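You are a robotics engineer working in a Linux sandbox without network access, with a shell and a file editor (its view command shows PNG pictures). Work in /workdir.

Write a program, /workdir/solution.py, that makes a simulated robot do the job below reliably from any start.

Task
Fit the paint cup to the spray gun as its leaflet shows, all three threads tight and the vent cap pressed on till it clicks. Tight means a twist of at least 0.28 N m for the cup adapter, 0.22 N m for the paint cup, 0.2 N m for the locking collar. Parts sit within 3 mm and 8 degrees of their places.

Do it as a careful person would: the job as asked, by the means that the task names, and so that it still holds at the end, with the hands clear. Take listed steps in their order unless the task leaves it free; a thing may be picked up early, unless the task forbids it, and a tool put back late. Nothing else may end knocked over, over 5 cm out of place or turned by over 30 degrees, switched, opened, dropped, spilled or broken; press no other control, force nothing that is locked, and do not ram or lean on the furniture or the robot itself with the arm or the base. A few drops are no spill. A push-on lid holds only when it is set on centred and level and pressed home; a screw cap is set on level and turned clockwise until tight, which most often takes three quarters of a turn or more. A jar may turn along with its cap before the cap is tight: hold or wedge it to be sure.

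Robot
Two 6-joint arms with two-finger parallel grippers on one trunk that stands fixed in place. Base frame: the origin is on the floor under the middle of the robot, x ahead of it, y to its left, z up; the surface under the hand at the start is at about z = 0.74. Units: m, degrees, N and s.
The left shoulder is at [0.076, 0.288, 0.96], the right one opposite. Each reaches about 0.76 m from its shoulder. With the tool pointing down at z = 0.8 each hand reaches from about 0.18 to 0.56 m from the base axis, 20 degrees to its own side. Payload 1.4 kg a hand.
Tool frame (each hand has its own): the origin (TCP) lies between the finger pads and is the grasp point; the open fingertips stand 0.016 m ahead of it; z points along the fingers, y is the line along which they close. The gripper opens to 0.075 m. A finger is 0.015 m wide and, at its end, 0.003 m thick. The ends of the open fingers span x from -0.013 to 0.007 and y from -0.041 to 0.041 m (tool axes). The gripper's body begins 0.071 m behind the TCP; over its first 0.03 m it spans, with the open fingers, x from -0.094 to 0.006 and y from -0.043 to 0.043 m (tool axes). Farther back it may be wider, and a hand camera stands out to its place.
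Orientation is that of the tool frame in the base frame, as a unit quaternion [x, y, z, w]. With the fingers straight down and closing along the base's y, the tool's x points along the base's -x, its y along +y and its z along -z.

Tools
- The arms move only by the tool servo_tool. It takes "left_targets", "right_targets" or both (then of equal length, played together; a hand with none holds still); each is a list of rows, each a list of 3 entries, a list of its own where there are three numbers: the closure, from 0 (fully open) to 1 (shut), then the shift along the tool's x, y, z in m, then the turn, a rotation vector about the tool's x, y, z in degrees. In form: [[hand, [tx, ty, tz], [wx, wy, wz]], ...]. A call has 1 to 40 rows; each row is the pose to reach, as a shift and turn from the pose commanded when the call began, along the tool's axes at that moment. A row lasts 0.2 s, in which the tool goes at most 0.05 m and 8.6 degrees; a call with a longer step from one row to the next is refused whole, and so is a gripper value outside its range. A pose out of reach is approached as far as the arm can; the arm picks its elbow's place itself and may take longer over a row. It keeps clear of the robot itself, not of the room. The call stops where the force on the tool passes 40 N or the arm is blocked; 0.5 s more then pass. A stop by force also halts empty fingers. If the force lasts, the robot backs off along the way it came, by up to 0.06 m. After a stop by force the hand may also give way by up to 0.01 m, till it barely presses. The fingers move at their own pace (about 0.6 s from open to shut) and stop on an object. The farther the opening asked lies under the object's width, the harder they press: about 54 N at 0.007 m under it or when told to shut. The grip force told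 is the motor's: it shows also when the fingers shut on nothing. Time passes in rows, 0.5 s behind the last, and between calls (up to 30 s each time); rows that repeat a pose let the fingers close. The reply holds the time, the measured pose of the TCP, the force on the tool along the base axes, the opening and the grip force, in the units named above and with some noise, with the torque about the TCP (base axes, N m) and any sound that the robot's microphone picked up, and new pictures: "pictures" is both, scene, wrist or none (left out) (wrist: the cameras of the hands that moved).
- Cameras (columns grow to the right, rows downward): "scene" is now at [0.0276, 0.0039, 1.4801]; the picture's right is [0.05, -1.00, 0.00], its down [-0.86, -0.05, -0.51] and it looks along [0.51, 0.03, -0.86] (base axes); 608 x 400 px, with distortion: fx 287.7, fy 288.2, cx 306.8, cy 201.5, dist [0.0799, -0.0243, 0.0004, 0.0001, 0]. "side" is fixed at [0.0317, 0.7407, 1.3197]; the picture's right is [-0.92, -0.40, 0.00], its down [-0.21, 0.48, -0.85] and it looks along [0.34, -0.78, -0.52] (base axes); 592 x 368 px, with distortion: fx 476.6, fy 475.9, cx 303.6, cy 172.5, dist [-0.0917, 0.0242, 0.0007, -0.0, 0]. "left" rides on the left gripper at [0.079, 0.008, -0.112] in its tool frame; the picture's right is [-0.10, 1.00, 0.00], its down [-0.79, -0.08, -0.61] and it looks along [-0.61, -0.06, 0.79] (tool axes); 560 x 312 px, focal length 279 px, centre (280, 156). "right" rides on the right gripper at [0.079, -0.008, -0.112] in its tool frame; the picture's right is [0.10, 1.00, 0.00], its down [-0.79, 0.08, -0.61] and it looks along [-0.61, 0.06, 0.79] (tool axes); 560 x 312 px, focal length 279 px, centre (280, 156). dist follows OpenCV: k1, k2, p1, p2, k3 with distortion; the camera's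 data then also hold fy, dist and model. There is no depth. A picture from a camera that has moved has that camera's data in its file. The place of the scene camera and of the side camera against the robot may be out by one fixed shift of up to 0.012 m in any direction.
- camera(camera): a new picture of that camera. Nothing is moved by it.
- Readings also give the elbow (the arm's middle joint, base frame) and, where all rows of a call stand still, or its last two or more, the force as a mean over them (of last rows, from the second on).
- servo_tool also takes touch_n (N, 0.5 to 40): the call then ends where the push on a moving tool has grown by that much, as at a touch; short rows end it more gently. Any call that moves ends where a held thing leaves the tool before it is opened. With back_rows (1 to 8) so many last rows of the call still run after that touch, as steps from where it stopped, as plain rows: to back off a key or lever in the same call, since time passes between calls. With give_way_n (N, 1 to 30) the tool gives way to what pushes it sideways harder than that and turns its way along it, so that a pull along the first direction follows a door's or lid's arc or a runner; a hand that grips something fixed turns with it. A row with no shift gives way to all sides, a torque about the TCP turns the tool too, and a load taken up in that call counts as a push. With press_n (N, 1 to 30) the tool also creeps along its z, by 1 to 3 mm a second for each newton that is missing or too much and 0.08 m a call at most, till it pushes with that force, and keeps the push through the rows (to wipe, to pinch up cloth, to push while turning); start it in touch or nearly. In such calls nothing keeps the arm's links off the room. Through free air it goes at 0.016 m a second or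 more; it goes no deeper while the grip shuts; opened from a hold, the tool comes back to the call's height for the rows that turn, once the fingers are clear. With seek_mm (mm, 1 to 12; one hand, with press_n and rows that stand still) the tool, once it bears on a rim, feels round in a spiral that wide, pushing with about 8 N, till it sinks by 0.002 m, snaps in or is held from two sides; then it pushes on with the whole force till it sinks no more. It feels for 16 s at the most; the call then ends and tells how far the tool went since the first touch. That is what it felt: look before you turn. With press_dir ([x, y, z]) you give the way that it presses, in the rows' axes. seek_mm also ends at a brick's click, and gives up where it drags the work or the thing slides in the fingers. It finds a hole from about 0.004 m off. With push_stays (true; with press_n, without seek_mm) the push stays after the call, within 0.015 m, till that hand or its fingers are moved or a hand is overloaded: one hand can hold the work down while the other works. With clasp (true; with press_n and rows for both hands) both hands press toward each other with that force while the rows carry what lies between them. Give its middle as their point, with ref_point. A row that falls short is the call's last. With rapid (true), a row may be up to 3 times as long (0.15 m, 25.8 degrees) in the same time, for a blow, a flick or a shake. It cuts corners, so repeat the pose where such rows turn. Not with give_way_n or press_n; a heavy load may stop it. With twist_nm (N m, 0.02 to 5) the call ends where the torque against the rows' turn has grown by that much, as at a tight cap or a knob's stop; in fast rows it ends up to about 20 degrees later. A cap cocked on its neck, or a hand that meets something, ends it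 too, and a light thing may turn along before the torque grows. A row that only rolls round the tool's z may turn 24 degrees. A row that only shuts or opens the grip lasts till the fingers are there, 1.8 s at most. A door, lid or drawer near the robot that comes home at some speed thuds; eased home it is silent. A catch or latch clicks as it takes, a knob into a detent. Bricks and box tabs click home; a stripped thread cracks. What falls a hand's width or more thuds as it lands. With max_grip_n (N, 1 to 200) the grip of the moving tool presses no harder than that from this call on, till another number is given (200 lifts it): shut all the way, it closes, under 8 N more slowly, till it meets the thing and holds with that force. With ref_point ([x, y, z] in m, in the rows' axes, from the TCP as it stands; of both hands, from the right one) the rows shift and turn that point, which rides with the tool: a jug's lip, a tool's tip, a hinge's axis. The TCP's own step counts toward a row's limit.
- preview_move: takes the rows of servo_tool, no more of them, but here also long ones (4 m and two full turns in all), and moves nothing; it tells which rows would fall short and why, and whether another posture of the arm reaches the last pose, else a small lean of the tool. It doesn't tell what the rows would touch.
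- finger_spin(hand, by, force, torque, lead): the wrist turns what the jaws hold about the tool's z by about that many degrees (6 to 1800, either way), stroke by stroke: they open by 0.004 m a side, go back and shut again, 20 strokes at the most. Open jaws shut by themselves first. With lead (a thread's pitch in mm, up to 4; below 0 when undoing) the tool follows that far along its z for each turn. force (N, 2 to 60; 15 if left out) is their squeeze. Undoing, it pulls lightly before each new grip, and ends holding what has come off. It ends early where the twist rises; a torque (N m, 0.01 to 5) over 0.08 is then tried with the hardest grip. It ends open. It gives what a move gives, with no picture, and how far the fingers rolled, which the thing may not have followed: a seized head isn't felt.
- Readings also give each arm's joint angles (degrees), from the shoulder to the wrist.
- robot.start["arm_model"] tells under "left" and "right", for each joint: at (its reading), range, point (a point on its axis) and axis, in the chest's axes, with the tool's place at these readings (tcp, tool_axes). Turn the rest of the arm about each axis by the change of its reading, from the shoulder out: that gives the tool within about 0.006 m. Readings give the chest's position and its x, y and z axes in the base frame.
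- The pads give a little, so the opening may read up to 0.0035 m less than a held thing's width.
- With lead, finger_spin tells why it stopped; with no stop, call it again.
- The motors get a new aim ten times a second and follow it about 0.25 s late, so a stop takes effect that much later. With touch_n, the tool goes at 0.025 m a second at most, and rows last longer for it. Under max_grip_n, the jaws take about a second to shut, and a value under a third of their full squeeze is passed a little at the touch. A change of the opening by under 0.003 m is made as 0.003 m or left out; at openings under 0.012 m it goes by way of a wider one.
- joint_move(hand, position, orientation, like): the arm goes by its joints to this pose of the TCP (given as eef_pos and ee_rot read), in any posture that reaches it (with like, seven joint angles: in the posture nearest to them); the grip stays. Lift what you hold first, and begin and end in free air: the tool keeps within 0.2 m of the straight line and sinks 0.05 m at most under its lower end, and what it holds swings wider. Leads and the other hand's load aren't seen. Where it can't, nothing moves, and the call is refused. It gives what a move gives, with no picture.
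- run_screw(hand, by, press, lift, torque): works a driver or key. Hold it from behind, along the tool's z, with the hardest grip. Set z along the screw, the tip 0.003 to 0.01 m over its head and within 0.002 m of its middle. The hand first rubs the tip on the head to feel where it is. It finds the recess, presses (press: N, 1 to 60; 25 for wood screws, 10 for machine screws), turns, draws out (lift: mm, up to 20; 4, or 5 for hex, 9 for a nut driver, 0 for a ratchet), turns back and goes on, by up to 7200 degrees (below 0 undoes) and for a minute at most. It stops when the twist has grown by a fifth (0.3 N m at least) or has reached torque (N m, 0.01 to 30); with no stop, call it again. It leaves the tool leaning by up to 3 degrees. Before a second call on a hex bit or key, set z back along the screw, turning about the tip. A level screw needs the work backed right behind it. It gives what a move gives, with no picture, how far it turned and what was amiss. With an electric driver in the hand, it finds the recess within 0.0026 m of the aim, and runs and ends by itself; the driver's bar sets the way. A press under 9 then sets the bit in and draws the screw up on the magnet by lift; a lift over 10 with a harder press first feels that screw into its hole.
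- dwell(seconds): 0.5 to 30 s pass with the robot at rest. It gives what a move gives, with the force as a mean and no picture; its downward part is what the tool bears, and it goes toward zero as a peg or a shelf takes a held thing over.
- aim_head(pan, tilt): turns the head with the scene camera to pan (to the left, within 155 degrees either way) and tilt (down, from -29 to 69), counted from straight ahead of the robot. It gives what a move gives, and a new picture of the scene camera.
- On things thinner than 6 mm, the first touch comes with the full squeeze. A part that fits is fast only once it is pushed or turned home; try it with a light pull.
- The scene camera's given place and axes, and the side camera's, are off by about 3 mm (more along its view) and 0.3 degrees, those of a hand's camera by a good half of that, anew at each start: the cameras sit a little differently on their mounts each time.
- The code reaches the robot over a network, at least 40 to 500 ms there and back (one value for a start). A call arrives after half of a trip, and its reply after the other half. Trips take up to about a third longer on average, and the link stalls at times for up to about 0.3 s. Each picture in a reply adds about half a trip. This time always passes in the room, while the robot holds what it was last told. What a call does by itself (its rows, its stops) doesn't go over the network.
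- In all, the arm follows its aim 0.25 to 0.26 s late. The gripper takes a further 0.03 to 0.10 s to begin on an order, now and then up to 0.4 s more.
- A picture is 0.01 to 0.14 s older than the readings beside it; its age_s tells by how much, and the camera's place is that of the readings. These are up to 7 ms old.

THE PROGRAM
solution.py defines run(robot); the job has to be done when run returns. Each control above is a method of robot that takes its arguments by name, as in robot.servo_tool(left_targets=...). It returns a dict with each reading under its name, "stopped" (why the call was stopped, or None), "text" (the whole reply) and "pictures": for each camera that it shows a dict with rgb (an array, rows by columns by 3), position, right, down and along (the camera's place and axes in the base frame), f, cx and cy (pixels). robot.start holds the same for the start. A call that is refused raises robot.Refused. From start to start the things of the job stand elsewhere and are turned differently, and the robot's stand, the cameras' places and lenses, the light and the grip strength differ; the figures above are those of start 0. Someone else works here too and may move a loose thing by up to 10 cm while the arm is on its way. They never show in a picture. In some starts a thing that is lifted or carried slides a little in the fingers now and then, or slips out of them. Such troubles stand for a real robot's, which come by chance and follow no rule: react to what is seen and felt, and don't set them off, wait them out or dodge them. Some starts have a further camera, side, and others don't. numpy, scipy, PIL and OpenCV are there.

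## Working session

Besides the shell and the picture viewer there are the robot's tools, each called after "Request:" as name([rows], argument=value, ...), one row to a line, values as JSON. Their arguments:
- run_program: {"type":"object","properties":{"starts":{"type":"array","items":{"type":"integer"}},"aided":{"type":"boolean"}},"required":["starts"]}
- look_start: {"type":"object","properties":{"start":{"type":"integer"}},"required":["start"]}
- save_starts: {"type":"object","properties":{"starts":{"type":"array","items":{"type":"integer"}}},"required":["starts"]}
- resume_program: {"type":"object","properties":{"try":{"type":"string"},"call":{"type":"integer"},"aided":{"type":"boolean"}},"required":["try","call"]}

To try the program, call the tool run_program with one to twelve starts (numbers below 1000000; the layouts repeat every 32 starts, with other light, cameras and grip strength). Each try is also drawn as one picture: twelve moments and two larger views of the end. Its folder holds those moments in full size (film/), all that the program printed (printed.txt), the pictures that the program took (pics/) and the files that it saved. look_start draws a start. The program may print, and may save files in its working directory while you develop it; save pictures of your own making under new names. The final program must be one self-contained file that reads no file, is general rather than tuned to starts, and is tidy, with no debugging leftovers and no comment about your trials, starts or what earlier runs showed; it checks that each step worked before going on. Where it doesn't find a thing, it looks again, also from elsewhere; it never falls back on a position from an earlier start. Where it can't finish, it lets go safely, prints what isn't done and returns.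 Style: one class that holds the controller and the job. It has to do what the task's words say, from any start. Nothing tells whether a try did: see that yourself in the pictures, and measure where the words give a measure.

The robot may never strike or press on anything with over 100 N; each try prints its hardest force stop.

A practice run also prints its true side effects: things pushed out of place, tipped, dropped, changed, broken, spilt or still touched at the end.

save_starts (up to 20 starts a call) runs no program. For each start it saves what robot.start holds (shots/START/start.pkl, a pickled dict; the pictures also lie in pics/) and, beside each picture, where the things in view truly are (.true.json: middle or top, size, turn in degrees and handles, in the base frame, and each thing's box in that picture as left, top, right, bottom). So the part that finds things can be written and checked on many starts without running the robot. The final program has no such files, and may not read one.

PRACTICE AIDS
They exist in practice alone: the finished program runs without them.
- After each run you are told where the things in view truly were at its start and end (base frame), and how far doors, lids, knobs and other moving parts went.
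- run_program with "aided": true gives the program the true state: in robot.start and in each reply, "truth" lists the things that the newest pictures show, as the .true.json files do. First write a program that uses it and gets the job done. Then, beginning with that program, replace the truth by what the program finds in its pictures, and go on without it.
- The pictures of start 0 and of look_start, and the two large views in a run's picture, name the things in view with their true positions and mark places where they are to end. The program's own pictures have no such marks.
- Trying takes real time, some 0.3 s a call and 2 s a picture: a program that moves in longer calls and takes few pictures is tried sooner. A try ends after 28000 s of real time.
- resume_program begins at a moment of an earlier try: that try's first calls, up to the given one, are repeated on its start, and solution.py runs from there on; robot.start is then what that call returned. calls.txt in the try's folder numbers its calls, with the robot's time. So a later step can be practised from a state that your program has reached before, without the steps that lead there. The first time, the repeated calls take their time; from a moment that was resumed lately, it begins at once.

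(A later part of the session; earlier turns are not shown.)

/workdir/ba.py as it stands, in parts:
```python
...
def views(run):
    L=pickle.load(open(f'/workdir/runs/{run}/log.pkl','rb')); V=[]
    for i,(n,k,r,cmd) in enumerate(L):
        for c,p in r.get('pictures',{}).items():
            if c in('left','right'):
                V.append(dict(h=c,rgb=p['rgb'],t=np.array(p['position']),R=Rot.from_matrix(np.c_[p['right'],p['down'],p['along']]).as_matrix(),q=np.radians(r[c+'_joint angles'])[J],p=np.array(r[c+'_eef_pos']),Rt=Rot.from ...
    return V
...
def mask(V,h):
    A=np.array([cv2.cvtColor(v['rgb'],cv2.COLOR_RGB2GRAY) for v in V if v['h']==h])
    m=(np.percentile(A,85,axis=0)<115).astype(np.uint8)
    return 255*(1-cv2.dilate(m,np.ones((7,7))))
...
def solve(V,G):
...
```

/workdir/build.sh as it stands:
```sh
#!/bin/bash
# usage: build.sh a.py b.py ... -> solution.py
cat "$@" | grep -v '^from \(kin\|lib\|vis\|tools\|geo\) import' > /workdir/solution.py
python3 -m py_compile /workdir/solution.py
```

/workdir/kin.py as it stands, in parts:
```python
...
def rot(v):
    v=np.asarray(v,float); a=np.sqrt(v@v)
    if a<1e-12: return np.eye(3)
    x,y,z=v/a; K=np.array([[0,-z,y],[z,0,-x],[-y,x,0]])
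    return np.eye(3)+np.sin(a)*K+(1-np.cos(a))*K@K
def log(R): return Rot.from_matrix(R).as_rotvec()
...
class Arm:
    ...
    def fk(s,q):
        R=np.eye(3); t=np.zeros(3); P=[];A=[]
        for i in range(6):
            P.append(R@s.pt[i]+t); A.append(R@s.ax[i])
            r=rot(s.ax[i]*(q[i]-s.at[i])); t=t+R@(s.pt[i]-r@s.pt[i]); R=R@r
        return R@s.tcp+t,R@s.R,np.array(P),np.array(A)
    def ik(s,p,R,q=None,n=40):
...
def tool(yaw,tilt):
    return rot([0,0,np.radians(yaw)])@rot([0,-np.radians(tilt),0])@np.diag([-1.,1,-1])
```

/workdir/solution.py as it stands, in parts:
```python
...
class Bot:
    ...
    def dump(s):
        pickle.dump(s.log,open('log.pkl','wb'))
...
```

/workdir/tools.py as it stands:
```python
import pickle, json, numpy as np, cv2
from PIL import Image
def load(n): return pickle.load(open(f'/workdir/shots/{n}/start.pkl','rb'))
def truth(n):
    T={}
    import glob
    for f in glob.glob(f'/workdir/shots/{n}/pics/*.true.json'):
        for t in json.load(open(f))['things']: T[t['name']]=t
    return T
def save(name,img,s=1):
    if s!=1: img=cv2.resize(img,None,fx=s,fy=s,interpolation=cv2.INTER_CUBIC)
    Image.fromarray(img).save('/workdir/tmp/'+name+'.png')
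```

```bash
cd /workdir; cat > fitk.py <<'E'
import sys,pickle,numpy as np
from kin import *
from tools import *
from scipy.optimize import least_squares
np.set_printoptions(precision=2,suppress=True,linewidth=200)
arm={h:Arm(load(0)['arm_model'][h],np.array([0,0,0.96])) for h in ('left','right')}
def grav(A,q):
    p,R,P,Ax=A.fk(q)
    # link masses
    com=[(P[1]+P[2])/2,(P[2]+P[3])/2,(P[3]+P[4])/2,P[5],P[5]+0.04*R[:,2]]; m=[1.5,1.0,0.4,0.4,0.8]
    tau=np.zeros(6)
    for j in range(6):
        for k in range(max(0,j-1),5): tau[j]+=m[k]*9.81*np.cross(com[k]-P[j],[0,0,-1])@Ax[j]
    return tau
for run in sys.argv[1:]:
  V,X=pickle.load(open(f'tmp/ba_{run}.pkl','rb'))
  for h in arm:
    W=[v for v in V if v['h']==h]
    for i,v in enumerate(W): v['dir']=np.sign(v['q']-W[i-1]['q']) if i else np.zeros(6)
  V=[v for v in V if v['n']>45]
  for v in V: v['tau']=grav(arm[v['h']],v['q']); v['f']=arm[v['h']].fk(v['q'])[:2]
  print(run,'fk err mm',np.mean([np.linalg.norm(v['f'][0]-v['p']) for v in V])*1000,'tau',np.mean([v['tau'] for v in V],0),np.std([v['tau'] for v in V],0))
  for mode in ('off','off+grav','off+grav+dir','off+grav+gain'):
    def res(x,raw=False):
        out=[]
        G=rot(x[:3])
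        for v in V:
            k=x[7:].reshape(2,-1)[int(v['h']=='right')]
            dq=k[:6].copy()
            if 'grav' in mode: dq+=k[12:18]*v['tau']
            if 'dir' in mode: dq+=k[18:24]*v['dir']
            if 'gain' in mode: dq+=k[18:24]*(v['q']-np.radians([20,10,90,60,90,0]))
            p,R=arm[v['h']].fk(v['q']+dq)[:2]; p0,R0=v['f']
            D=R@R0.T; Rc=D@v['R']@rot(k[6:9]); tc=p+D@(v['t']-p0)+R@k[9:12]
            c=np.array([0.3,0,0.9])
            out.append(np.r_[(G@(v['tb']-c)*(1+x[6])+c+x[3:6]-tc)*1000,np.degrees(log(Rc.T@G@v['Rb']))*5])
        if raw: return np.array(out)
        k=x[7:].reshape(2,-1)
        return np.r_[np.ravel(out),k[:,:6].ravel()/0.05,k[:,6:9].ravel()/0.004,k[:,9:12].ravel()/0.002,k[:,12:].ravel()/0.02]
    o=least_squares(res,np.zeros(7+48),loss='soft_l1',max_nfev=15)
    r=res(o.x,True); print(mode,'rms mm',np.sqrt((r[:,:3]**2).mean(0)),'deg',np.sqrt((r[:,3:]**2).mean(0))/5,'med',np.median(np.abs(r),0),'scale',o.x[6])
    for k in o.x[7:].reshape(2,-1): print('    off',np.degrees(k[:6]),'cam',np.degrees(k[6:9]),k[9:12]*1000,'grav',np.degrees(k[12:18]),'x',np.degrees(k[18:]))
E
time python3 fitk.py 006_start4 006_start31 006_start33
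```

```text
006_start4 fk err mm 0.3862548466680337 tau [ 0.    7.13  5.57  0.46 -0.01 -0.  ] [0.   2.47 0.24 0.24 0.17 0.  ]
off rms mm [2.39 1.92 2.11] deg [0.14 0.1  0.11] med [1.09 1.35 0.85 0.44 0.35 0.35] scale -0.009550616782328731
    off [ 1.57 -1.5  -2.57 -3.74 -0.69  2.  ] cam [ 0.23  0.96 -1.32] [ 6.3  -0.6   7.62] grav [-0.  0.  0. -0.  0.  0.] x [-0. -0. -0. -0.  0. -0.]
    off [-1.83  0.46 -0.63  0.01 -0.76 -0.39] cam [ 0.36  0.06 -0.39] [-5.45 -0.91 -6.09] grav [0. 0. 0. 0. 0. 0.] x [0. 0. 0. 0. 0. 0.]
off+grav rms mm [1.09 0.88 0.71] deg [0.09 0.1  0.09] med [0.66 0.57 0.45 0.3  0.31 0.22] scale -0.005635109340717237
    off [ 2.84 -0.48 -0.58 -7.14 -0.6   3.07] cam [-0.02  0.25 -0.53] [0.05 1.58 2.29] grav [-0.    0.02  0.01  0.19  0.88 -0.  ] x [-0. -0. -0.  0.  0.  0.]
    off [-3.54 -0.61  0.14  0.13 -0.61 -1.2 ] cam [ 0.09 -0.09 -0.12] [ 0.44 -0.63 -0.07] grav [-0.    0.05 -0.04  0.28  0.76 -0.  ] x [0. 0. 0. 0. 0. 0.]
off+grav+dir rms mm [1.86 1.42 0.9 ] deg [0.13 0.09 0.14] med [0.82 0.9  0.47 0.41 0.22 0.28] scale -0.012210431615952522
    off [ 2.51 -0.91 -0.42 -2.84 -0.43  2.2 ] cam [-0.08  0.87 -1.33] [ 2.35 -0.39  7.42] grav [-0.    0.06 -0.68  0.11  0.89 -0.  ] x [-0.03  0.04 -0.06 -0.18 -0.07  0.05]
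    off [-2.73 -0.07 -0.01  0.72 -0.78 -0.6 ] cam [ 0.17  0.05 -0.36] [-4.68 -0.71 -5.53] grav [ 0.    0.03 -0.2   0.4   0.08 -0.  ] x [-0.04 -0.03 -0.05  0.01 -0.08 -0.02]
off+grav+gain rms mm [1.65 0.82 0.75] deg [0.1  0.09 0.11] med [0.82 0.5  0.48 0.34 0.3  0.31] scale -0.0110756488204161
    off [ 2.9  -0.19 -0.42 -7.12 -0.6   3.45] cam [ 0.14  0.27 -0.37] [1.17 1.67 2.15] grav [-0.   -0.04  0.07 -0.61  0.2  -0.  ] x [-0.26 -0.23 -1.05 -1.35 -0.29 -0.  ]
    off [-3.17 -0.65 -0.05  0.38 -0.63 -1.18] cam [ 0.05 -0.17 -0.11] [-0.56  0.52  1.62] grav [-0.    0.04  0.03  0.04  0.38 -0.  ] x [-0.   -0.01 -0.26 -0.53 -0.57  0.04]
006_start31 fk err mm 0.38500734787798113 tau [ 0.    7.12  5.56  0.43 -0.   -0.  ] [0.   2.57 0.25 0.24 0.17 0.  ]
off rms mm [0.59 0.69 0.65] deg [0.17 0.11 0.11] med [0.45 0.4  0.34 0.4  0.38 0.34] scale 0.02101637568383411
    off [ 0.2   0.6   0.28  0.81 -0.05 -5.98] cam [ 0.18  0.75 -0.74] [ 0.54 -2.97 -3.48] grav [-0. -0. -0.  0. -0. -0.] x [ 0. -0.  0. -0.  0. -0.]
    off [-0.8   0.43  0.27  1.54 -2.24 -3.45] cam [ 0.12 -0.26  0.1 ] [ 1.6   0.95 -1.25] grav [0. 0. 0. 0. 0. 0.] x [0. 0. 0. 0. 0. 0.]
off+grav rms mm [0.53 0.68 0.55] deg [0.08 0.11 0.09] med [0.44 0.39 0.25 0.25 0.3  0.29] scale 0.02014614481714645
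    off [ 0.22  0.25  0.34  1.1  -0.01 -4.86] cam [-0.02  0.05  0.09] [ 0.33 -0.66 -2.13] grav [-0.    0.04 -0.04  0.38  1.26  0.  ] x [ 0.  0.  0.  0. -0.  0.]
    off [-0.76  0.19  0.24  1.65 -2.34 -3.13] cam [ 0.01 -0.11 -0.14] [ 1.49  0.67 -0.02] grav [-0.    0.03 -0.02  0.54  0.89  0.  ] x [0. 0. 0. 0. 0. 0.]
off+grav+dir rms mm [0.5  0.68 0.56] deg [0.08 0.09 0.08] med [0.37 0.37 0.27 0.29 0.28 0.27] scale 0.019858807877344703
    off [ 0.23  0.26  0.14  1.16 -0.04 -4.88] cam [-0.01  0.07  0.07] [ 0.22 -0.66 -2.14] grav [-0.    0.05 -0.02  0.35  1.07  0.  ] x [-0.05  0.    0.03  0.01 -0.06 -0.03]
    off [-0.78  0.19  0.09  1.73 -2.32 -3.25] cam [-0.   -0.19 -0.04] [ 1.51  0.97 -0.06] grav [ 0.    0.04 -0.01  0.53  0.78  0.  ] x [-0.04 -0.02  0.01 -0.01 -0.05 -0.01]
off+grav+gain rms mm [0.49 0.67 0.56] deg [0.08 0.11 0.09] med [0.35 0.41 0.32 0.26 0.34 0.29] scale 0.021135505837818612
    off [ 0.16 -0.21  0.45  1.25 -0.02 -4.88] cam [-0.02  0.05  0.09] [ 0.48 -0.57 -2.03] grav [-0.    0.1  -0.07  0.32  0.42  0.  ] x [ 0.07 -0.42  0.05 -0.15 -0.6   0.01]
    off [-0.74  0.18  0.13  1.68 -2.35 -3.14] cam [ 0.   -0.11 -0.13] [ 1.53  0.56 -0.07] grav [ 0.    0.05 -0.03  0.64  0.43  0.  ] x [ 0.    0.05  0.18  0.22 -0.36  0.01]
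006_start33 fk err mm 0.3872484178810552 tau [ 0.    6.5   5.59  0.48 -0.02 -0.  ] [0.   1.75 0.25 0.24 0.16 0.  ]
off rms mm [0.72 0.73 0.96] deg [0.12 0.11 0.1 ] med [0.32 0.42 0.45 0.28 0.28 0.23] scale -0.00783306909485648
    off [-0.49  0.6  -0.02 -1.28 -1.88  1.86] cam [ 0.02 -0.02 -0.04] [-1.17 -1.52 -0.53] grav [ 0.  0.  0.  0. -0. -0.] x [ 0.  0.  0.  0. -0. -0.]
    off [-0.67  0.58  0.19 -0.96 -1.59  0.15] cam [ 0.05 -0.19 -0.11] [-0.11 -0.4   0.36] grav [0. 0. 0. 0. 0. 0.] x [0. 0. 0. 0. 0. 0.]
off+grav rms mm [0.7  0.7  0.79] deg [0.09 0.1  0.09] med [0.35 0.47 0.44 0.29 0.35 0.28] scale -0.008285689438322717
    off [-0.44  0.04  0.95 -1.26 -1.92  1.94] cam [-0.04 -0.07 -0.03] [-1.02 -1.34  0.36] grav [-0.    0.07 -0.18  0.5   0.54 -0.  ] x [ 0.  0.  0. -0.  0. -0.]
    off [-0.63  0.19  0.23 -0.78 -1.61  0.23] cam [-0.02 -0.19 -0.12] [-0.   -0.2   0.96] grav [ 0.    0.05 -0.02  0.31  0.83  0.  ] x [0. 0. 0. 0. 0. 0.]
off+grav+dir rms mm [0.65 0.67 0.83] deg [0.08 0.09 0.09] med [0.28 0.32 0.41 0.22 0.3  0.28] scale -0.009123471481456945
    off [-0.45  0.06  0.07 -0.93 -1.92  2.31] cam [-0.06 -0.3   0.28] [-1.31 -0.6   0.49] grav [ 0.    0.06 -0.07  0.39  0.42 -0.  ] x [ 0.02 -0.01 -0.04 -0.02 -0.03  0.03]
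    off [-0.6   0.13  0.21 -0.55 -1.59  0.25] cam [-0.02 -0.19 -0.11] [-0.02 -0.09  0.59] grav [ 0.    0.06 -0.05  0.23  0.66  0.  ] x [-0.08 -0.06 -0.05 -0.04 -0.03 -0.03]
off+grav+gain rms mm [0.66 0.69 0.74] deg [0.09 0.09 0.08] med [0.31 0.45 0.38 0.29 0.29 0.28] scale -0.01103592351562061
    off [-0.34  0.    1.01 -0.92 -1.92  2.04] cam [-0.1  -0.06 -0.01] [-1.4  -1.82  0.43] grav [-0.    0.06 -0.17  0.03  0.26  0.  ] x [-0.04 -0.27 -0.5  -0.95 -0.38  0.05]
    off [-0.58  0.14  0.52 -0.69 -1.62  0.27] cam [-0.05 -0.19 -0.13] [-0.51  0.09  0.79] grav [-0.    0.03 -0.02  0.11  0.34  0.  ] x [ 0.   -0.13 -0.37 -0.43 -0.47  0.06]
real	1m31.515s
user	1m40.825s
sys	0m0.144s
```

```bash
cd /workdir
cat > cal.py <<'E'
import cv2
from kin import *
def unit(v): return v/np.linalg.norm(v,axis=-1,keepdims=True)
def gravity(P,Ax,R):
    com=np.array([(P[1]+P[2])/2,(P[2]+P[3])/2,(P[3]+P[4])/2,P[5],P[5]+0.04*R[:,2]]); m=np.array([1.5,1.0,0.4,0.4,0.8])*9.81
    tau=np.zeros(6)
    for j in range(1,6):
        tau[j]=np.cross(m[j-1:]@(com[j-1:]-P[j]),[0,0,-1])@Ax[j]
    return tau
FLEX=np.radians([0,0.05,0.05,0.4,0.8,0])
SIG=np.r_[np.radians([2,1,1,3,3,3]),np.radians([0.2]*3),[0.002]*3,np.radians([0.02,0.02,0.15,0.3])]
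NP=len(SIG)
def campose(A,x,v):
    if 'tau' not in v:
        p0,R0,P,Ax=A.fk(v['q']); v['f']=(p0,R0); v['tau']=gravity(P,Ax,R0)
    fl=FLEX.copy(); fl[1:5]+=x[12:16]
    p,R,P,Ax=A.fk(v['q']+x[:6]+fl*v['tau']); p0,R0=v['f']
    D=R@R0.T; Rc=D@v['R']@rot(x[6:9]); tc=p+D@(v['t']-p0)+R@x[9:12]
    Jm=np.zeros((6,NP)); Jm[:3,:6]=np.cross(Ax,tc-P).T; Jm[3:,:6]=Ax.T; Jm[3:,6:9]=Rc; Jm[:3,9:12]=R; Jm[:,12:]=Jm[:,1:5]*v['tau'][1:5]
    return tc,Rc,Jm
F=279.4; C=np.array([279.5,155.5])
def features(v,mask):
    sift=cv2.SIFT_create(contrastThreshold=0.015,enable_precise_upscale=True)
    k,d=sift.detectAndCompute(cv2.cvtColor(v['rgb'],cv2.COLOR_RGB2GRAY),mask)
    v['kp']=np.array([x.pt for x in k]); v['sz']=np.array([x.size for x in k]); v['d']=np.sqrt(d/d.sum(1,keepdims=True)); v['ray']=unit(np.c_[(v['kp']-C)/F,np.ones(len(k))])
def match(A,B,ratio,gate=None):
    S=A['d']@B['d'].T
    j=S.argmax(1); i=np.arange(len(j)); s2=np.partition(S,-2,axis=1)[:,-2]
    ok=(S.argmax(0)[j]==i)&(1-S[i,j]<ratio**2*(1-s2))
    return i[ok],j[ok]
def calibrate(V,arms,verbose=False):
    M=[]
    for a in range(len(V)):
        for b in range(a):
            i,j=match(V[a],V[b],0.8)
            M.append(np.c_[np.full(len(i),a),np.full(len(i),b),V[a]['ray'][i],V[b]['ray'][j],np.hypot(V[a]['sz'][i],V[b]['sz'][j])])
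    M=np.vstack(M); a=M[:,0].astype(int); b=M[:,1].astype(int); ra=M[:,2:5]; rb=M[:,5:8]; sg=np.sqrt(1+(M[:,8]/8)**2)
    x=np.zeros((2,NP)); side=np.array([int(v['h']=='right') for v in V]); pw=np.tile(SIG,2)**-2.
    for it in range(30):
        ps=[campose(arms[v['h']],x[s],v) for v,s in zip(V,side)]
        t=np.array([p[0] for p in ps]); R=np.array([p[1] for p in ps]); Jv=np.zeros((len(V),6,2,NP))
        for k,p in enumerate(ps): Jv[k,:,side[k]]=p[2]
        Jv=Jv.reshape(len(V),6,-1)
        da=np.einsum('nij,nj->ni',R[a],ra); db=np.einsum('nij,nj->ni',R[b],rb); T=t[b]-t[a]
        n=np.cross(da,db); ga=np.cross(db,T); gb=np.cross(T,da); N=np.sqrt((ga**2).sum(1)+(gb**2).sum(1))
        e=(T*n).sum(1)/N; k=F/N/sg
        # derivative of the normalised error
        dT=n-(e/N)[:,None]*(np.cross(ga,db)+np.cross(da,gb))
        dA=np.cross(da,ga-(e/N)[:,None]*np.cross(gb,T)); dB=np.cross(db,gb-(e/N)[:,None]*np.cross(T,ga))
        e=e*F/sg
        s=max(0.3,15*0.75**it); w=1/(1+(e/s)**2)**(1 if it<8 else 2)/s**2
        Jm=(np.einsum('ni,nij->nj',np.c_[-dT,dA],Jv[a])+np.einsum('ni,nij->nj',np.c_[dT,dB],Jv[b]))*k[:,None]
        H=0.3*(Jm.T*w)@Jm+np.diag(pw); g=0.3*Jm.T@(w*e)+pw*x.ravel()
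        x=x-np.linalg.solve(H,g).reshape(2,-1)
    if verbose: print('matches',len(e),'inl',(np.abs(e)<0.6).sum(),'cross',((np.abs(e)<0.6)&(side[a]!=side[b])).sum())
    return x,np.linalg.inv(H)
E
cat > tcal.py <<'E'
import sys,time
from cal import *
import ba,pickle
from tools import *
np.set_printoptions(precision=2,suppress=True,linewidth=200)
arms={h:Arm(load(0)['arm_model'][h],np.array([0,0,0.96])) for h in ('left','right')}
for run in sys.argv[1:]:
    V=ba.views(run); M={h:ba.mask(V,h) for h in arms}
    for v in V: features(v,M[v['h']])
    t=time.time(); x,Cv=calibrate(V,arms,True); print(time.time()-t)
    for k in x: print('  off',np.degrees(k[:6]),'cam',np.degrees(k[6:9]),k[9:12]*1000,'flex',np.degrees(k[12:]+FLEX[1:5]))
    ref=[campose(arms[v['h']],x[int(v['h']=='right')],v) for v in V]
    for v,p in zip(V,ref): v['tc'],v['Rc']=p[:2]
    pickle.dump([{k:v[k] for k in('h','rgb','tc','Rc','q','t','R')} for v in V],open(f'tmp/cal_{run}.pkl','wb'))
    rng=np.random.default_rng(0)
    for n in (6,8,12):
      for rep in range(3):
        I=np.r_[rng.choice(36,n,False),36+rng.choice(len(V)-36,n,False)]
        y,_=calibrate([V[i] for i in I],arms)
        ps=[campose(arms[v['h']],y[int(v['h']=='right')],v) for v in V]
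        et=np.array([(p[0]+p[1][:,2]*0.14)-(r[0]+r[1][:,2]*0.14) for p,r in zip(ps,ref)])*1000; er=np.degrees([log(p[1]@r[1].T) for p,r in zip(ps,ref)])
        print(n,'mean',et.mean(0),er.mean(0),'std',et.std(0),er.std(0))
E
time python3 tcal.py 006_start4 006_start31 006_start33
```

```text
matches 99343 inl 45316 cross 16681
6.890262126922607
  off [ 2.8  -1.62  0.59 -7.43 -0.63  3.95] cam [-0.04  0.   -0.06] [-1.8   1.07  2.95] flex [ 0.1  -0.01  0.22  1.02]
  off [-3.14 -0.27  0.29 -0.51 -0.67 -1.06] cam [ 0.15 -0.06 -0.06] [-2.53 -0.31 -0.78] flex [0.05 0.01 0.3  0.99]
6 mean [ 1.22 -1.78 -2.57] [ 0.14  0.03 -0.2 ] std [1.38 1.61 0.74] [0.13 0.11 0.16]
6 mean [ 0.55 -1.03 -0.25] [ 0.24 -0.27  0.05] std [0.83 1.91 1.24] [0.16 0.16 0.26]
6 mean [-0.78 -0.85  0.52] [ 0.04  0.07 -0.25] std [0.78 1.91 0.65] [0.15 0.13 0.12]
8 mean [ 0.96 -0.26 -2.68] [0.08 0.05 0.1 ] std [0.9  0.58 0.23] [0.11 0.1  0.04]
8 mean [ 0.89 -0.43 -1.62] [0.03 0.11 0.28] std [1.18 1.3  1.03] [0.12 0.08 0.1 ]
8 mean [ 0.09 -1.57 -1.8 ] [0.01 0.2  0.06] std [0.71 0.99 0.54] [0.13 0.1  0.11]
12 mean [ 1.27 -2.21 -0.45] [ 0.1   0.07 -0.18] std [0.98 0.67 0.89] [0.06 0.13 0.02]
12 mean [ 0.62 -0.94  2.83] [ 0.04 -0.   -0.23] std [1.64 0.82 0.58] [0.05 0.15 0.05]
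12 mean [-0.18 -2.32  2.76] [-0.02  0.15 -0.26] std [1.41 0.66 0.37] [0.06 0.08 0.02]
matches 145671 inl 66243 cross 23880
18.317977905273438
  off [ 0.4   0.58  0.69  0.22  0.01 -4.86] cam [0.06 0.06 0.01] [ 0.43  0.02 -4.38] flex [0.03 0.01 0.19 0.53]
  off [-0.91  0.39  0.87  1.01 -2.33 -3.37] cam [-0.08 -0.17 -0.12] [ 2.9  -0.3  -1.77] flex [ 0.02 -0.02  0.38  1.01]
6 mean [-0.3   0.04 -1.01] [ 0.05 -0.13 -0.09] std [0.83 1.04 0.38] [0.14 0.19 0.1 ]
6 mean [-0.23  1.11 -3.19] [0.02 0.   0.08] std [0.93 1.03 0.45] [0.1  0.12 0.08]
6 mean [-0.16  0.65  1.31] [-0.01  0.16 -0.42] std [0.7  1.83 0.66] [0.1  0.3  0.04]
8 mean [ 1.41  0.22 -2.08] [ 0.04  0.17 -0.38] std [1.62 0.61 0.4 ] [0.12 0.15 0.04]
8 mean [-0.45  2.01  3.27] [-0.08  0.11  0.2 ] std [0.96 1.32 0.57] [0.1  0.13 0.12]
8 mean [-0.98 -0.95 -2.76] [-0.02  0.33  0.05] std [0.7  0.65 0.75] [0.12 0.15 0.12]
12 mean [-0.47  0.43 -1.56] [0.03 0.13 0.12] std [0.87 0.87 0.57] [0.05 0.14 0.02]
12 mean [ 0.47 -0.23  2.91] [-0.01  0.08 -0.13] std [0.98 1.8  0.55] [0.08 0.09 0.03]
12 mean [ 0.07 -1.76 -1.62] [-0.02  0.14 -0.17] std [1.04 0.45 0.27] [0.05 0.09 0.05]
matches 83481 inl 37092 cross 13935
4.572618246078491
  off [-0.34 -0.05  0.09 -1.66 -1.98  2.08] cam [ 0.04 -0.07 -0.05] [-3.34 -1.89 -0.69] flex [0.1  0.07 0.31 1.04]
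  off [-0.7   0.25 -0.04 -1.08 -1.63  0.18] cam [ 0.09 -0.13 -0.03] [-1.22 -0.83  0.47] flex [0.07 0.09 0.24 1.07]
6 mean [-0.84  0.79 -0.52] [ 0.16 -0.02  0.11] std [0.61 0.93 0.36] [0.14 0.07 0.08]
6 mean [ 0.7   0.14 -0.91] [-0.18 -0.18  0.09] std [0.55 1.47 0.45] [0.07 0.06 0.04]
6 mean [-1.55  1.17  0.23] [ 0.08 -0.16  0.26] std [0.69 0.75 0.94] [0.08 0.09 0.05]
8 mean [0.15 1.53 1.1 ] [ 0.04 -0.11  0.05] std [0.52 0.58 0.45] [0.08 0.07 0.02]
8 mean [-0.42 -1.59 -0.59] [-0.04 -0.06 -0.24] std [0.76 0.94 0.41] [0.11 0.06 0.02]
8 mean [-0.   -2.81 -1.99] [-0.06 -0.04 -0.41] std [1.26 0.9  1.15] [0.07 0.19 0.02]
12 mean [-0.42 -1.03 -2.99] [ 0.06 -0.06 -0.05] std [0.8  0.77 0.56] [0.05 0.07 0.06]
12 mean [1.04 0.88 0.69] [-0.01 -0.17  0.11] std [0.61 1.18 0.64] [0.08 0.14 0.07]
12 mean [ 0.6  -0.2  -0.08] [-0.01 -0.04 -0.13] std [0.48 0.96 0.41] [0.06 0.07 0.03]
real	0m55.802s
user	1m34.797s
sys	0m4.475s
```

```bash
cd /workdir; sed -i 's/^FLEX=.*/FLEX=np.radians([0,0.06,0.03,0.28,1.0,0])/' cal.py
sed -i 's/kin\\|lib/kin\\|cal\\|lib/' build.sh; cat build.sh
python3 -c "
from tools import *
for h in ('left','right'):
    A=np.array([cv2.cvtColor(load(n)['pictures'][h]['rgb'],cv2.COLOR_RGB2GRAY) for n in range(32)])
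    save(h,np.vstack([np.percentile(A,90,axis=0),A.mean(0)]).astype(np.uint8))
save('m',np.hstack([np.array(Image.open('tmp/left.png')),np.array(Image.open('tmp/right.png'))]),1.5)
"
```

```text
#!/bin/bash
# usage: build.sh a.py b.py ... -> solution.py
cat "$@" | grep -v '^from \(kin\|cal\|lib\|vis\|tools\|geo\) import' > /workdir/solution.py
python3 -m py_compile /workdir/solution.py
```

View /workdir/tmp/m.png

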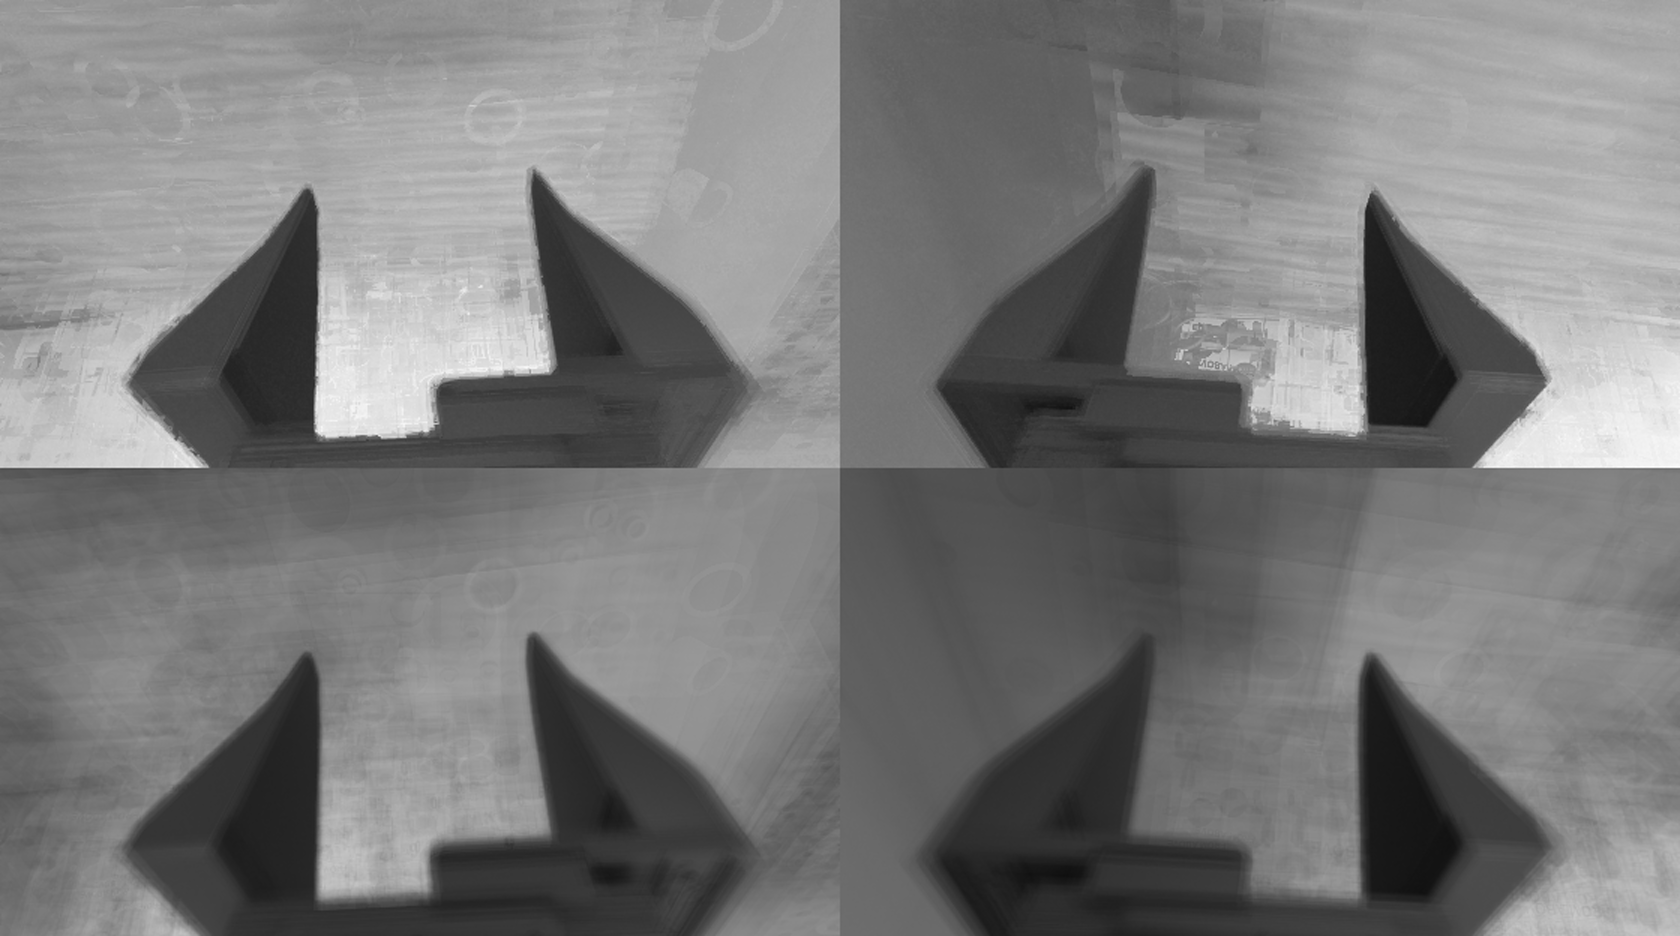

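```bash
cd /workdir; cat > lib.py <<'E'
from kin import *
from cal import *
import pickle
np.set_printoptions(precision=1,suppress=True,linewidth=200)
HANDS=('left','right'); SG={'left':1,'right':-1}
UP=np.array([0,0,1.])
def hand_mask(h):
    m=np.full((312,560),255,np.uint8)
    for P in ([(78,255),(200,116),(218,122),(218,286),(284,286),(284,246),(362,240),(348,106),(362,106),(470,195),(512,258),(470,312),(130,312)],):
        P=np.array(P)
        if h=='right': P[:,0]=559-P[:,0]
        cv2.fillPoly(m,[P],0)
    return m
class Bot:
    def __init__(s,robot):
        s.r=robot; s.last=robot.start
        m=robot.start.get('arm_model') or pickle.load(open('/workdir/shots/0/start.pkl','rb'))['arm_model']
        s.arm={h:Arm(m[h],np.array(robot.start['chest position'])) for h in HANDS}
        s.x={h:np.zeros(NP) for h in HANDS}
        s.cmd={h:s.read(h) for h in s.arm}
        s.grip={h:0. for h in s.arm}
        s.log=[]; s.V=[]; s.T={}
        for t in s.last.get('truth',[]): s.T[t['name']]=t
    def read(s,h):
        return np.array(s.last[h+'_eef_pos']),Rot.from_quat(s.last[h+'_ee_rot']).as_matrix()
    def q(s,h): return np.radians(s.last[h+'_joint angles'])[J]
    def dq(s,h,q):
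        p,R,P,Ax=s.arm[h].fk(q); fl=FLEX.copy(); fl[1:5]+=s.x[h][12:]
        return s.x[h][:6]+fl*gravity(P,Ax,R)
    def pose(s,h):
        q=s.q(h); p0,R0=s.arm[h].fk(q)[:2]; p1,R1=s.arm[h].fk(q+s.dq(h,q))[:2]; p,R=s.read(h); D=R1@R0.T
        return p1+D@(p-p0),D@R
    def solve(s,h,p,R,q=None):
        A=s.arm[h]; rng=A.rng; A.rng=rng+s.x[h][:6,None]
        qt,e=A.ik(p,R,q); A.rng=rng
        q=qt-s.dq(h,qt); q=qt-s.dq(h,q)
        return q,e
    def ok(s,h,p,R,m=0.05):
        q,e=s.solve(h,p,R); A=s.arm[h]
        return e<1e-4 and np.min(np.minimum(q-A.rng[:,0],A.rng[:,1]-q))>m and q[2]>0.42
    def call(s,name,**k):
        s.last=getattr(s.r,name)(**k); s.log.append((name,k,s.last,dict(s.cmd)))
        for t in s.last.get('truth',[]): s.T[t['name']]=t
        for c,p in s.last.get('pictures',{}).items():
            if c in HANDS:
                s.V.append(dict(h=c,rgb=p['rgb'],t=np.array(p['position']),R=Rot.from_matrix(np.c_[p['right'],p['down'],p['along']]).as_matrix(),q=s.q(c),pose=s.pose(c),poses={h:s.pose(h) for h in HANDS},w={h:s.last[h+'_grip_width'] for h in HANDS},T=dict(s.T),tag=getattr(s,'tag',''),i=len(s.log)))
        return s.last
    def send(s,h,poses,grip=None,hold=0,**k):
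        p0,R0=s.cmd[h]
        if grip is not None: s.grip[h]=grip
        poses=list(poses)+[poses[-1]]*hold
        while poses:
            part,poses=poses[:40],poses[40:]; p0,R0=s.cmd[h]
            rows=[[s.grip[h],(R0.T@(p-p0)).tolist(),np.degrees(log(R0.T@R)).tolist()] for p,R in part]
            s.cmd[h]=part[-1]
            r=s.call('servo_tool',**{h+'_targets':rows},**k)
            if r['stopped']:
                print('STOPPED',r['stopped']); s.cmd[h]=s.read(h); break
        return r
    def line(s,h,p1,R1,step=0.03,dstep=7,**k):
        p0,R0=s.cmd[h]; w=log(R1@R0.T)
        n=int(max(1,np.ceil(np.linalg.norm(p1-p0)/step),np.ceil(np.degrees(np.linalg.norm(w))/dstep)))
        return s.send(h,[(p0+(p1-p0)*i/n,rot(w*i/n)@R0) for i in range(1,n+1)],**k)
    def move(s,h,p,R,**k):
        q,e=s.solve(h,np.array(p,float),R,s.q(h))
        if e>1e-3: print('UNREACHABLE',h,p,e)
        return s.line(h,*s.arm[h].fk(q)[:2],**k)
    def jm(s,h,p,R,**k):
        q,e=s.solve(h,np.array(p,float),R); A=s.arm[h]
        if e>1e-3: print('UNREACHABLE',h,p,e)
        q0=A.ik(*s.cmd[h],s.q(h))[0]
        for n in range(1,80):
            ps=[s.cmd[h]]+[A.fk(q0+(q-q0)*i/n)[:2] for i in range(1,n+1)]
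            if all(np.linalg.norm(a[0]-b[0])<0.045 and np.linalg.norm(log(a[1].T@b[1]))<0.14 for a,b in zip(ps,ps[1:])): break
        return s.send(h,ps[1:],**k)
    def settle(s,h,p,R,n=3,gain=1.0,tol=0.0005,**k):
        for i in range(n):
            p1,R1=s.pose(h); e=p-p1; w=log(R@R1.T)
            if np.linalg.norm(e)<tol and np.linalg.norm(w)<0.01: break
            s.line(h,s.cmd[h][0]+gain*e,rot(gain*w)@s.cmd[h][1],**k)
    def show(s,h,tag=''):
        p,R=s.read(h); pc,Rc=s.cmd[h]
        print(tag,'t',s.last['clock'],'p',s.pose(h)[0]*1000,'lag',(p-pc)*1000,'rlag',np.degrees(log(R@Rc.T)),'F',s.last[h+'_ft_force'],'T',s.last[h+'_torque'],'w',s.last[h+'_grip_width'],s.last[h+'_finger_force'],s.sound())
    def sound(s):
        return [l for l in s.last['text'].split('\n') if not l.startswith(('left_','right_','clock','chest','head'))]
    def park(s,h): s.jm(h,[0.27,0.45*SG[h],0.98],tool(0,10))
    def calibrate(s,g):
        s.park('left'); s.park('right')
        for h in HANDS:
            sg=SG[h]
            for x,y,z,yaw,tilt,roll in ((0.30,0.38,0.90,-10,0,0),(0.40,0.33,0.92,-60,15,15),(0.40,0.22,0.96,5,25,-15),(0.40,0.10,0.97,-45,25,-10),(0.33,0.0,0.97,20,20,0),(0.22,0.08,0.95,-10,0,20),(0.2,0.2,0.88,-50,5,-15),(0.28,0.25,0.86,15,-5,10)):
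                p=np.array([x,y*sg,z]); R=tool(yaw*sg,tilt)@rot([0,0,np.radians(roll*sg)])
                if not s.ok(h,p,R): print('skip',h,p); continue
                s.jm(h,p,R,pictures='wrist',hold=1); features(s.V[-1],hand_mask(h))
            s.jm(h,[0.27,0.3*sg,0.98],tool(0,10)); s.park(h)
        x,_=calibrate(s.V,s.arm,True)
        s.x=dict(zip(HANDS,x))
        for k in x: print('  off',np.degrees(k[:6]),'cam',np.degrees(k[6:9]),k[9:12]*1000)
        s.save()
    def save(s): pickle.dump(s.x,open('x.pkl','wb'))
    def dump(s):
        for v in s.V: v.pop('d',0)
        pickle.dump((s.V,s.x),open('views.pkl','wb'))
        pickle.dump([(n,k,{a:b for a,b in r.items() if a!='pictures'},c) for n,k,r,c in s.log],open('log.pkl','wb'))
NAMES=['sealing ring','cup adapter','plug filter','paint cup','cup liner','paint strainer','cup lid','locking collar','vent cap']
def radial(h,p): return np.degrees(np.arctan2(p[1]-0.3*SG[h],p[0]-0.06))
E
cat > ex3.py <<'E'
from lib import *
def run(robot):
    b=Bot(robot)
    g=np.array(b.T['spray gun']['centre'])
    b.calibrate(g)
    try:
      for name in NAMES:
        b.tag=name
        t=b.T[name]; c=np.array(t['centre']); h='left' if c[1]>0 else 'right'; o='right' if h=='left' else 'left'; sg=SG[h]
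        top=t['foot_top_z'][1]
        p=np.array([c[0],c[1],max(0.749+0.019,top-0.008)])
        yaw=radial(h,c)*0.7; R=tool(yaw,15)
        b.jm(h,[*p[:2],0.96],tool(yaw,30),grip=0)
        b.move(h,p+0.05*UP,R)
        for dy,tl in ((-25,15),(25,15),(0,15)):
            b.move(h,p+0.025*UP,tool(yaw+dy,tl),pictures='wrist',hold=1)
        b.move(h,p,R,step=0.01); b.show(h,name); b.settle(h,p,R,1); b.show(h,'s1'); b.settle(h,p,R,1); b.show(h,'s2');b.settle(h,p,R,1,pictures='wrist'); b.show(h,'s3')
        b.send(h,[b.cmd[h]],grip=1,max_grip_n=12,hold=3,pictures='wrist'); b.show(h,'grip')
        b.move(h,p+0.05*UP,R,pictures='wrist'); print(b.T[name],b.pose(h)[0]*1000)
        b.move(h,[*p[:2],0.96],tool(yaw,30))
        P=np.array([0.33,0.03*sg,1.03]); RP=tool(-25*sg,15)
        b.jm(h,P,RP,pictures='wrist')
        for yw,tl,dz in ((50,52,0),(60,75,0),(60,25,0),(30,52,0)):
            Ro=tool(yw*sg,tl); cam=np.array([0.079,0,-0.112]); look=np.array([-0.61,0,0.79]); look=rot([0,0.25,0])@look
            po=P-0.015*UP-Ro@(cam+0.16*look)
            if not b.ok(o,po,Ro): print('no',po,yw,tl); continue
            b.jm(o,po-Ro[:,2]*0.05,Ro); b.move(o,po,Ro,pictures='wrist',hold=1); b.move(o,po-Ro[:,2]*0.05,Ro)
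        b.park(o)
        b.jm(h,[*p[:2],0.96],tool(yaw,30)); b.move(h,p+0.03*UP,R); b.move(h,p,R,step=0.01); b.send(h,[b.cmd[h]],grip=0,hold=2); b.move(h,p+0.05*UP,R);b.move(h,[*p[:2],0.96],tool(yaw,30))
        b.park(h)
    finally: b.dump()
E
./build.sh kin.py cal.py lib.py ex3.py
```

```text
(no output)
```

Request:
run_program(starts=[31], aided=true)

```text
start 31: the program ran to its end; ended at 544 s after 317 calls; force stops 7, the hardest at 49 N; side effects: none; picture: runs/007_start31/film.png
truly, at the start (base frame, m): sealing ring middle [0.404, -0.059, 0.753], turned 110.0 degrees; plug filter middle [0.27, 0.397, 0.761], turned -17.0 degrees; cup liner middle [0.422, 0.23, 0.771], turned 73.0 degrees; paint strainer middle [0.278, -0.024, 0.757], turned -7.0 degrees; cup lid middle [0.342, -0.264, 0.763], turned -147.0 degrees; cup adapter middle [0.355, -0.067, 0.762], turned -101.0 degrees; paint cup middle [0.489, 0.076, 0.78], turned 131.0 degrees; locking collar middle [0.284, 0.145, 0.767], turned -8.0 degrees; vent cap middle [0.478, -0.022, 0.756], turned 162.0 degrees; spray gun middle [0.397, 0.036, 0.817], turned -90.0 degrees; gun parts board middle [0.377, 0.053, 0.791], turned -90.0 degrees; spray gun leaflet middle [0.65, 0.07, 0.873], turned -93.0 degrees
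truly, at the end (base frame, m): sealing ring middle [0.411, -0.052, 0.753], turned 109.0 degrees; plug filter middle [0.27, 0.435, 0.752], turned -7.0 degrees; cup liner middle [0.443, 0.232, 0.771], turned 75.0 degrees; paint strainer middle [0.24, -0.02, 0.754], turned -40.0 degrees; cup lid middle [0.348, -0.255, 0.763], turned -147.0 degrees; cup adapter middle [0.269, -0.037, 0.762], turned -56.0 degrees; paint cup middle [0.506, 0.077, 0.78], turned 129.0 degrees; locking collar middle [0.36, 0.181, 0.767], turned 1.0 degrees; vent cap middle [0.485, -0.016, 0.756], turned 160.0 degrees
's z of: [140.0, -100.0]", 'hardest press of base, trunk or arm so far: 43 N', 'stops so far: 9, the hardest at 49 N']
s3 t 447.3 p [292.5 152.6 778. ] lag [66.9 18.4 18.5] rlag [-12.8 -14.2  10.3] F [0.3, -0.3, -1.0] T [-0.01, -0.02, 0.03] w 0.0745 0.1 ["left joints allow a turn about the tool's z of: [140.0, -110.0]", 'hardest press of base, trunk or arm so far: 43 N', 'stops so far: 9, the hardest at 49 N']
grip t 450.0 p [291.  154.3 777.3] lag [65.4 20.1 17.8] rlag [-12.8 -14.   10.1] F [-0.4, -0.4, 0.5] T [0.0, 0.0, 0.02] w 0.0578 14.6 ["left joints allow a turn about the tool's z of: [140.0, -110.0]", 'hardest press of base, trunk or arm so far: 43 N', 'stops so far: 9, the hardest at 49 N']
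{'name': 'locking collar', 'centre': [0.339, 0.195, 0.839], 'size': [0.058, 0.057, 0.037], 'yaw': 3.0, 'tilt': 18, 'foot_top_z': [0.809, 0.87]} [333.6 199.9 848.7]
vent cap t 499.8 p [485.5 -14.  771.4] lag [-0.6  2.1  3.5] rlag [ 0.2 -0.2  0.5] F [-0.3, 0.7, 1.1] T [0.02, 0.04, 0.01] w 0.0751 0.1 ["right joints allow a turn about the tool's z of: [100.0, -130.0]", 'hardest press of base, trunk or arm so far: 43 N', 'stops so far: 9, the hardest at 49 N']
s1 t 500.6 p [486.1 -15.9 767.8] lag [-0.4  2.2  3.3] rlag [ 0.4 -0.3  0.4] F [-2.6, -2.2, 1.9] T [0.06, -0.06, 0.02] w 0.0751 0.0 ["right joints allow a turn about the tool's z of: [100.0, -130.0]", 'hardest press of base, trunk or arm so far: 43 N', 'stops so far: 9, the hardest at 49 N']
s2 t 500.6 p [486.1 -15.9 767.8] lag [-0.4  2.2  3.3] rlag [ 0.4 -0.3  0.4] F [-2.6, -2.2, 1.9] T [0.06, -0.06, 0.02] w 0.0751 0.0 ["right joints allow a turn about the tool's z of: [100.0, -130.0]", 'hardest press of base, trunk or arm so far: 43 N', 'stops so far: 9, the hardest at 49 N']
s3 t 500.6 p [486.1 -15.9 767.8] lag [-0.4  2.2  3.3] rlag [ 0.4 -0.3  0.4] F [-2.6, -2.2, 1.9] T [0.06, -0.06, 0.02] w 0.0751 0.0 ["right joints allow a turn about the tool's z of: [100.0, -130.0]", 'hardest press of base, trunk or arm so far: 43 N', 'stops so far: 9, the hardest at 49 N']
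grip t 505.8 p [485.9 -16.9 765.7] lag [-0.6  1.2  1.1] rlag [ 0.2 -0.1  0.1] F [-0.8, -1.4, -0.4] T [-0.04, -0.01, -0.04] w 0.0175 12.4 ["right joints allow a turn about the tool's z of: [100.0, -130.0]", 'hardest press of base, trunk or arm so far: 43 N', 'stops so far: 9, the hardest at 49 N']
{'name': 'vent cap', 'centre': [0.485, -0.02, 0.801], 'size': [0.02, 0.02, 0.014], 'yaw': 159.0, 'tilt': 1, 'foot_top_z': [0.794, 0.808]} [485.  -17.9 810.8]
```

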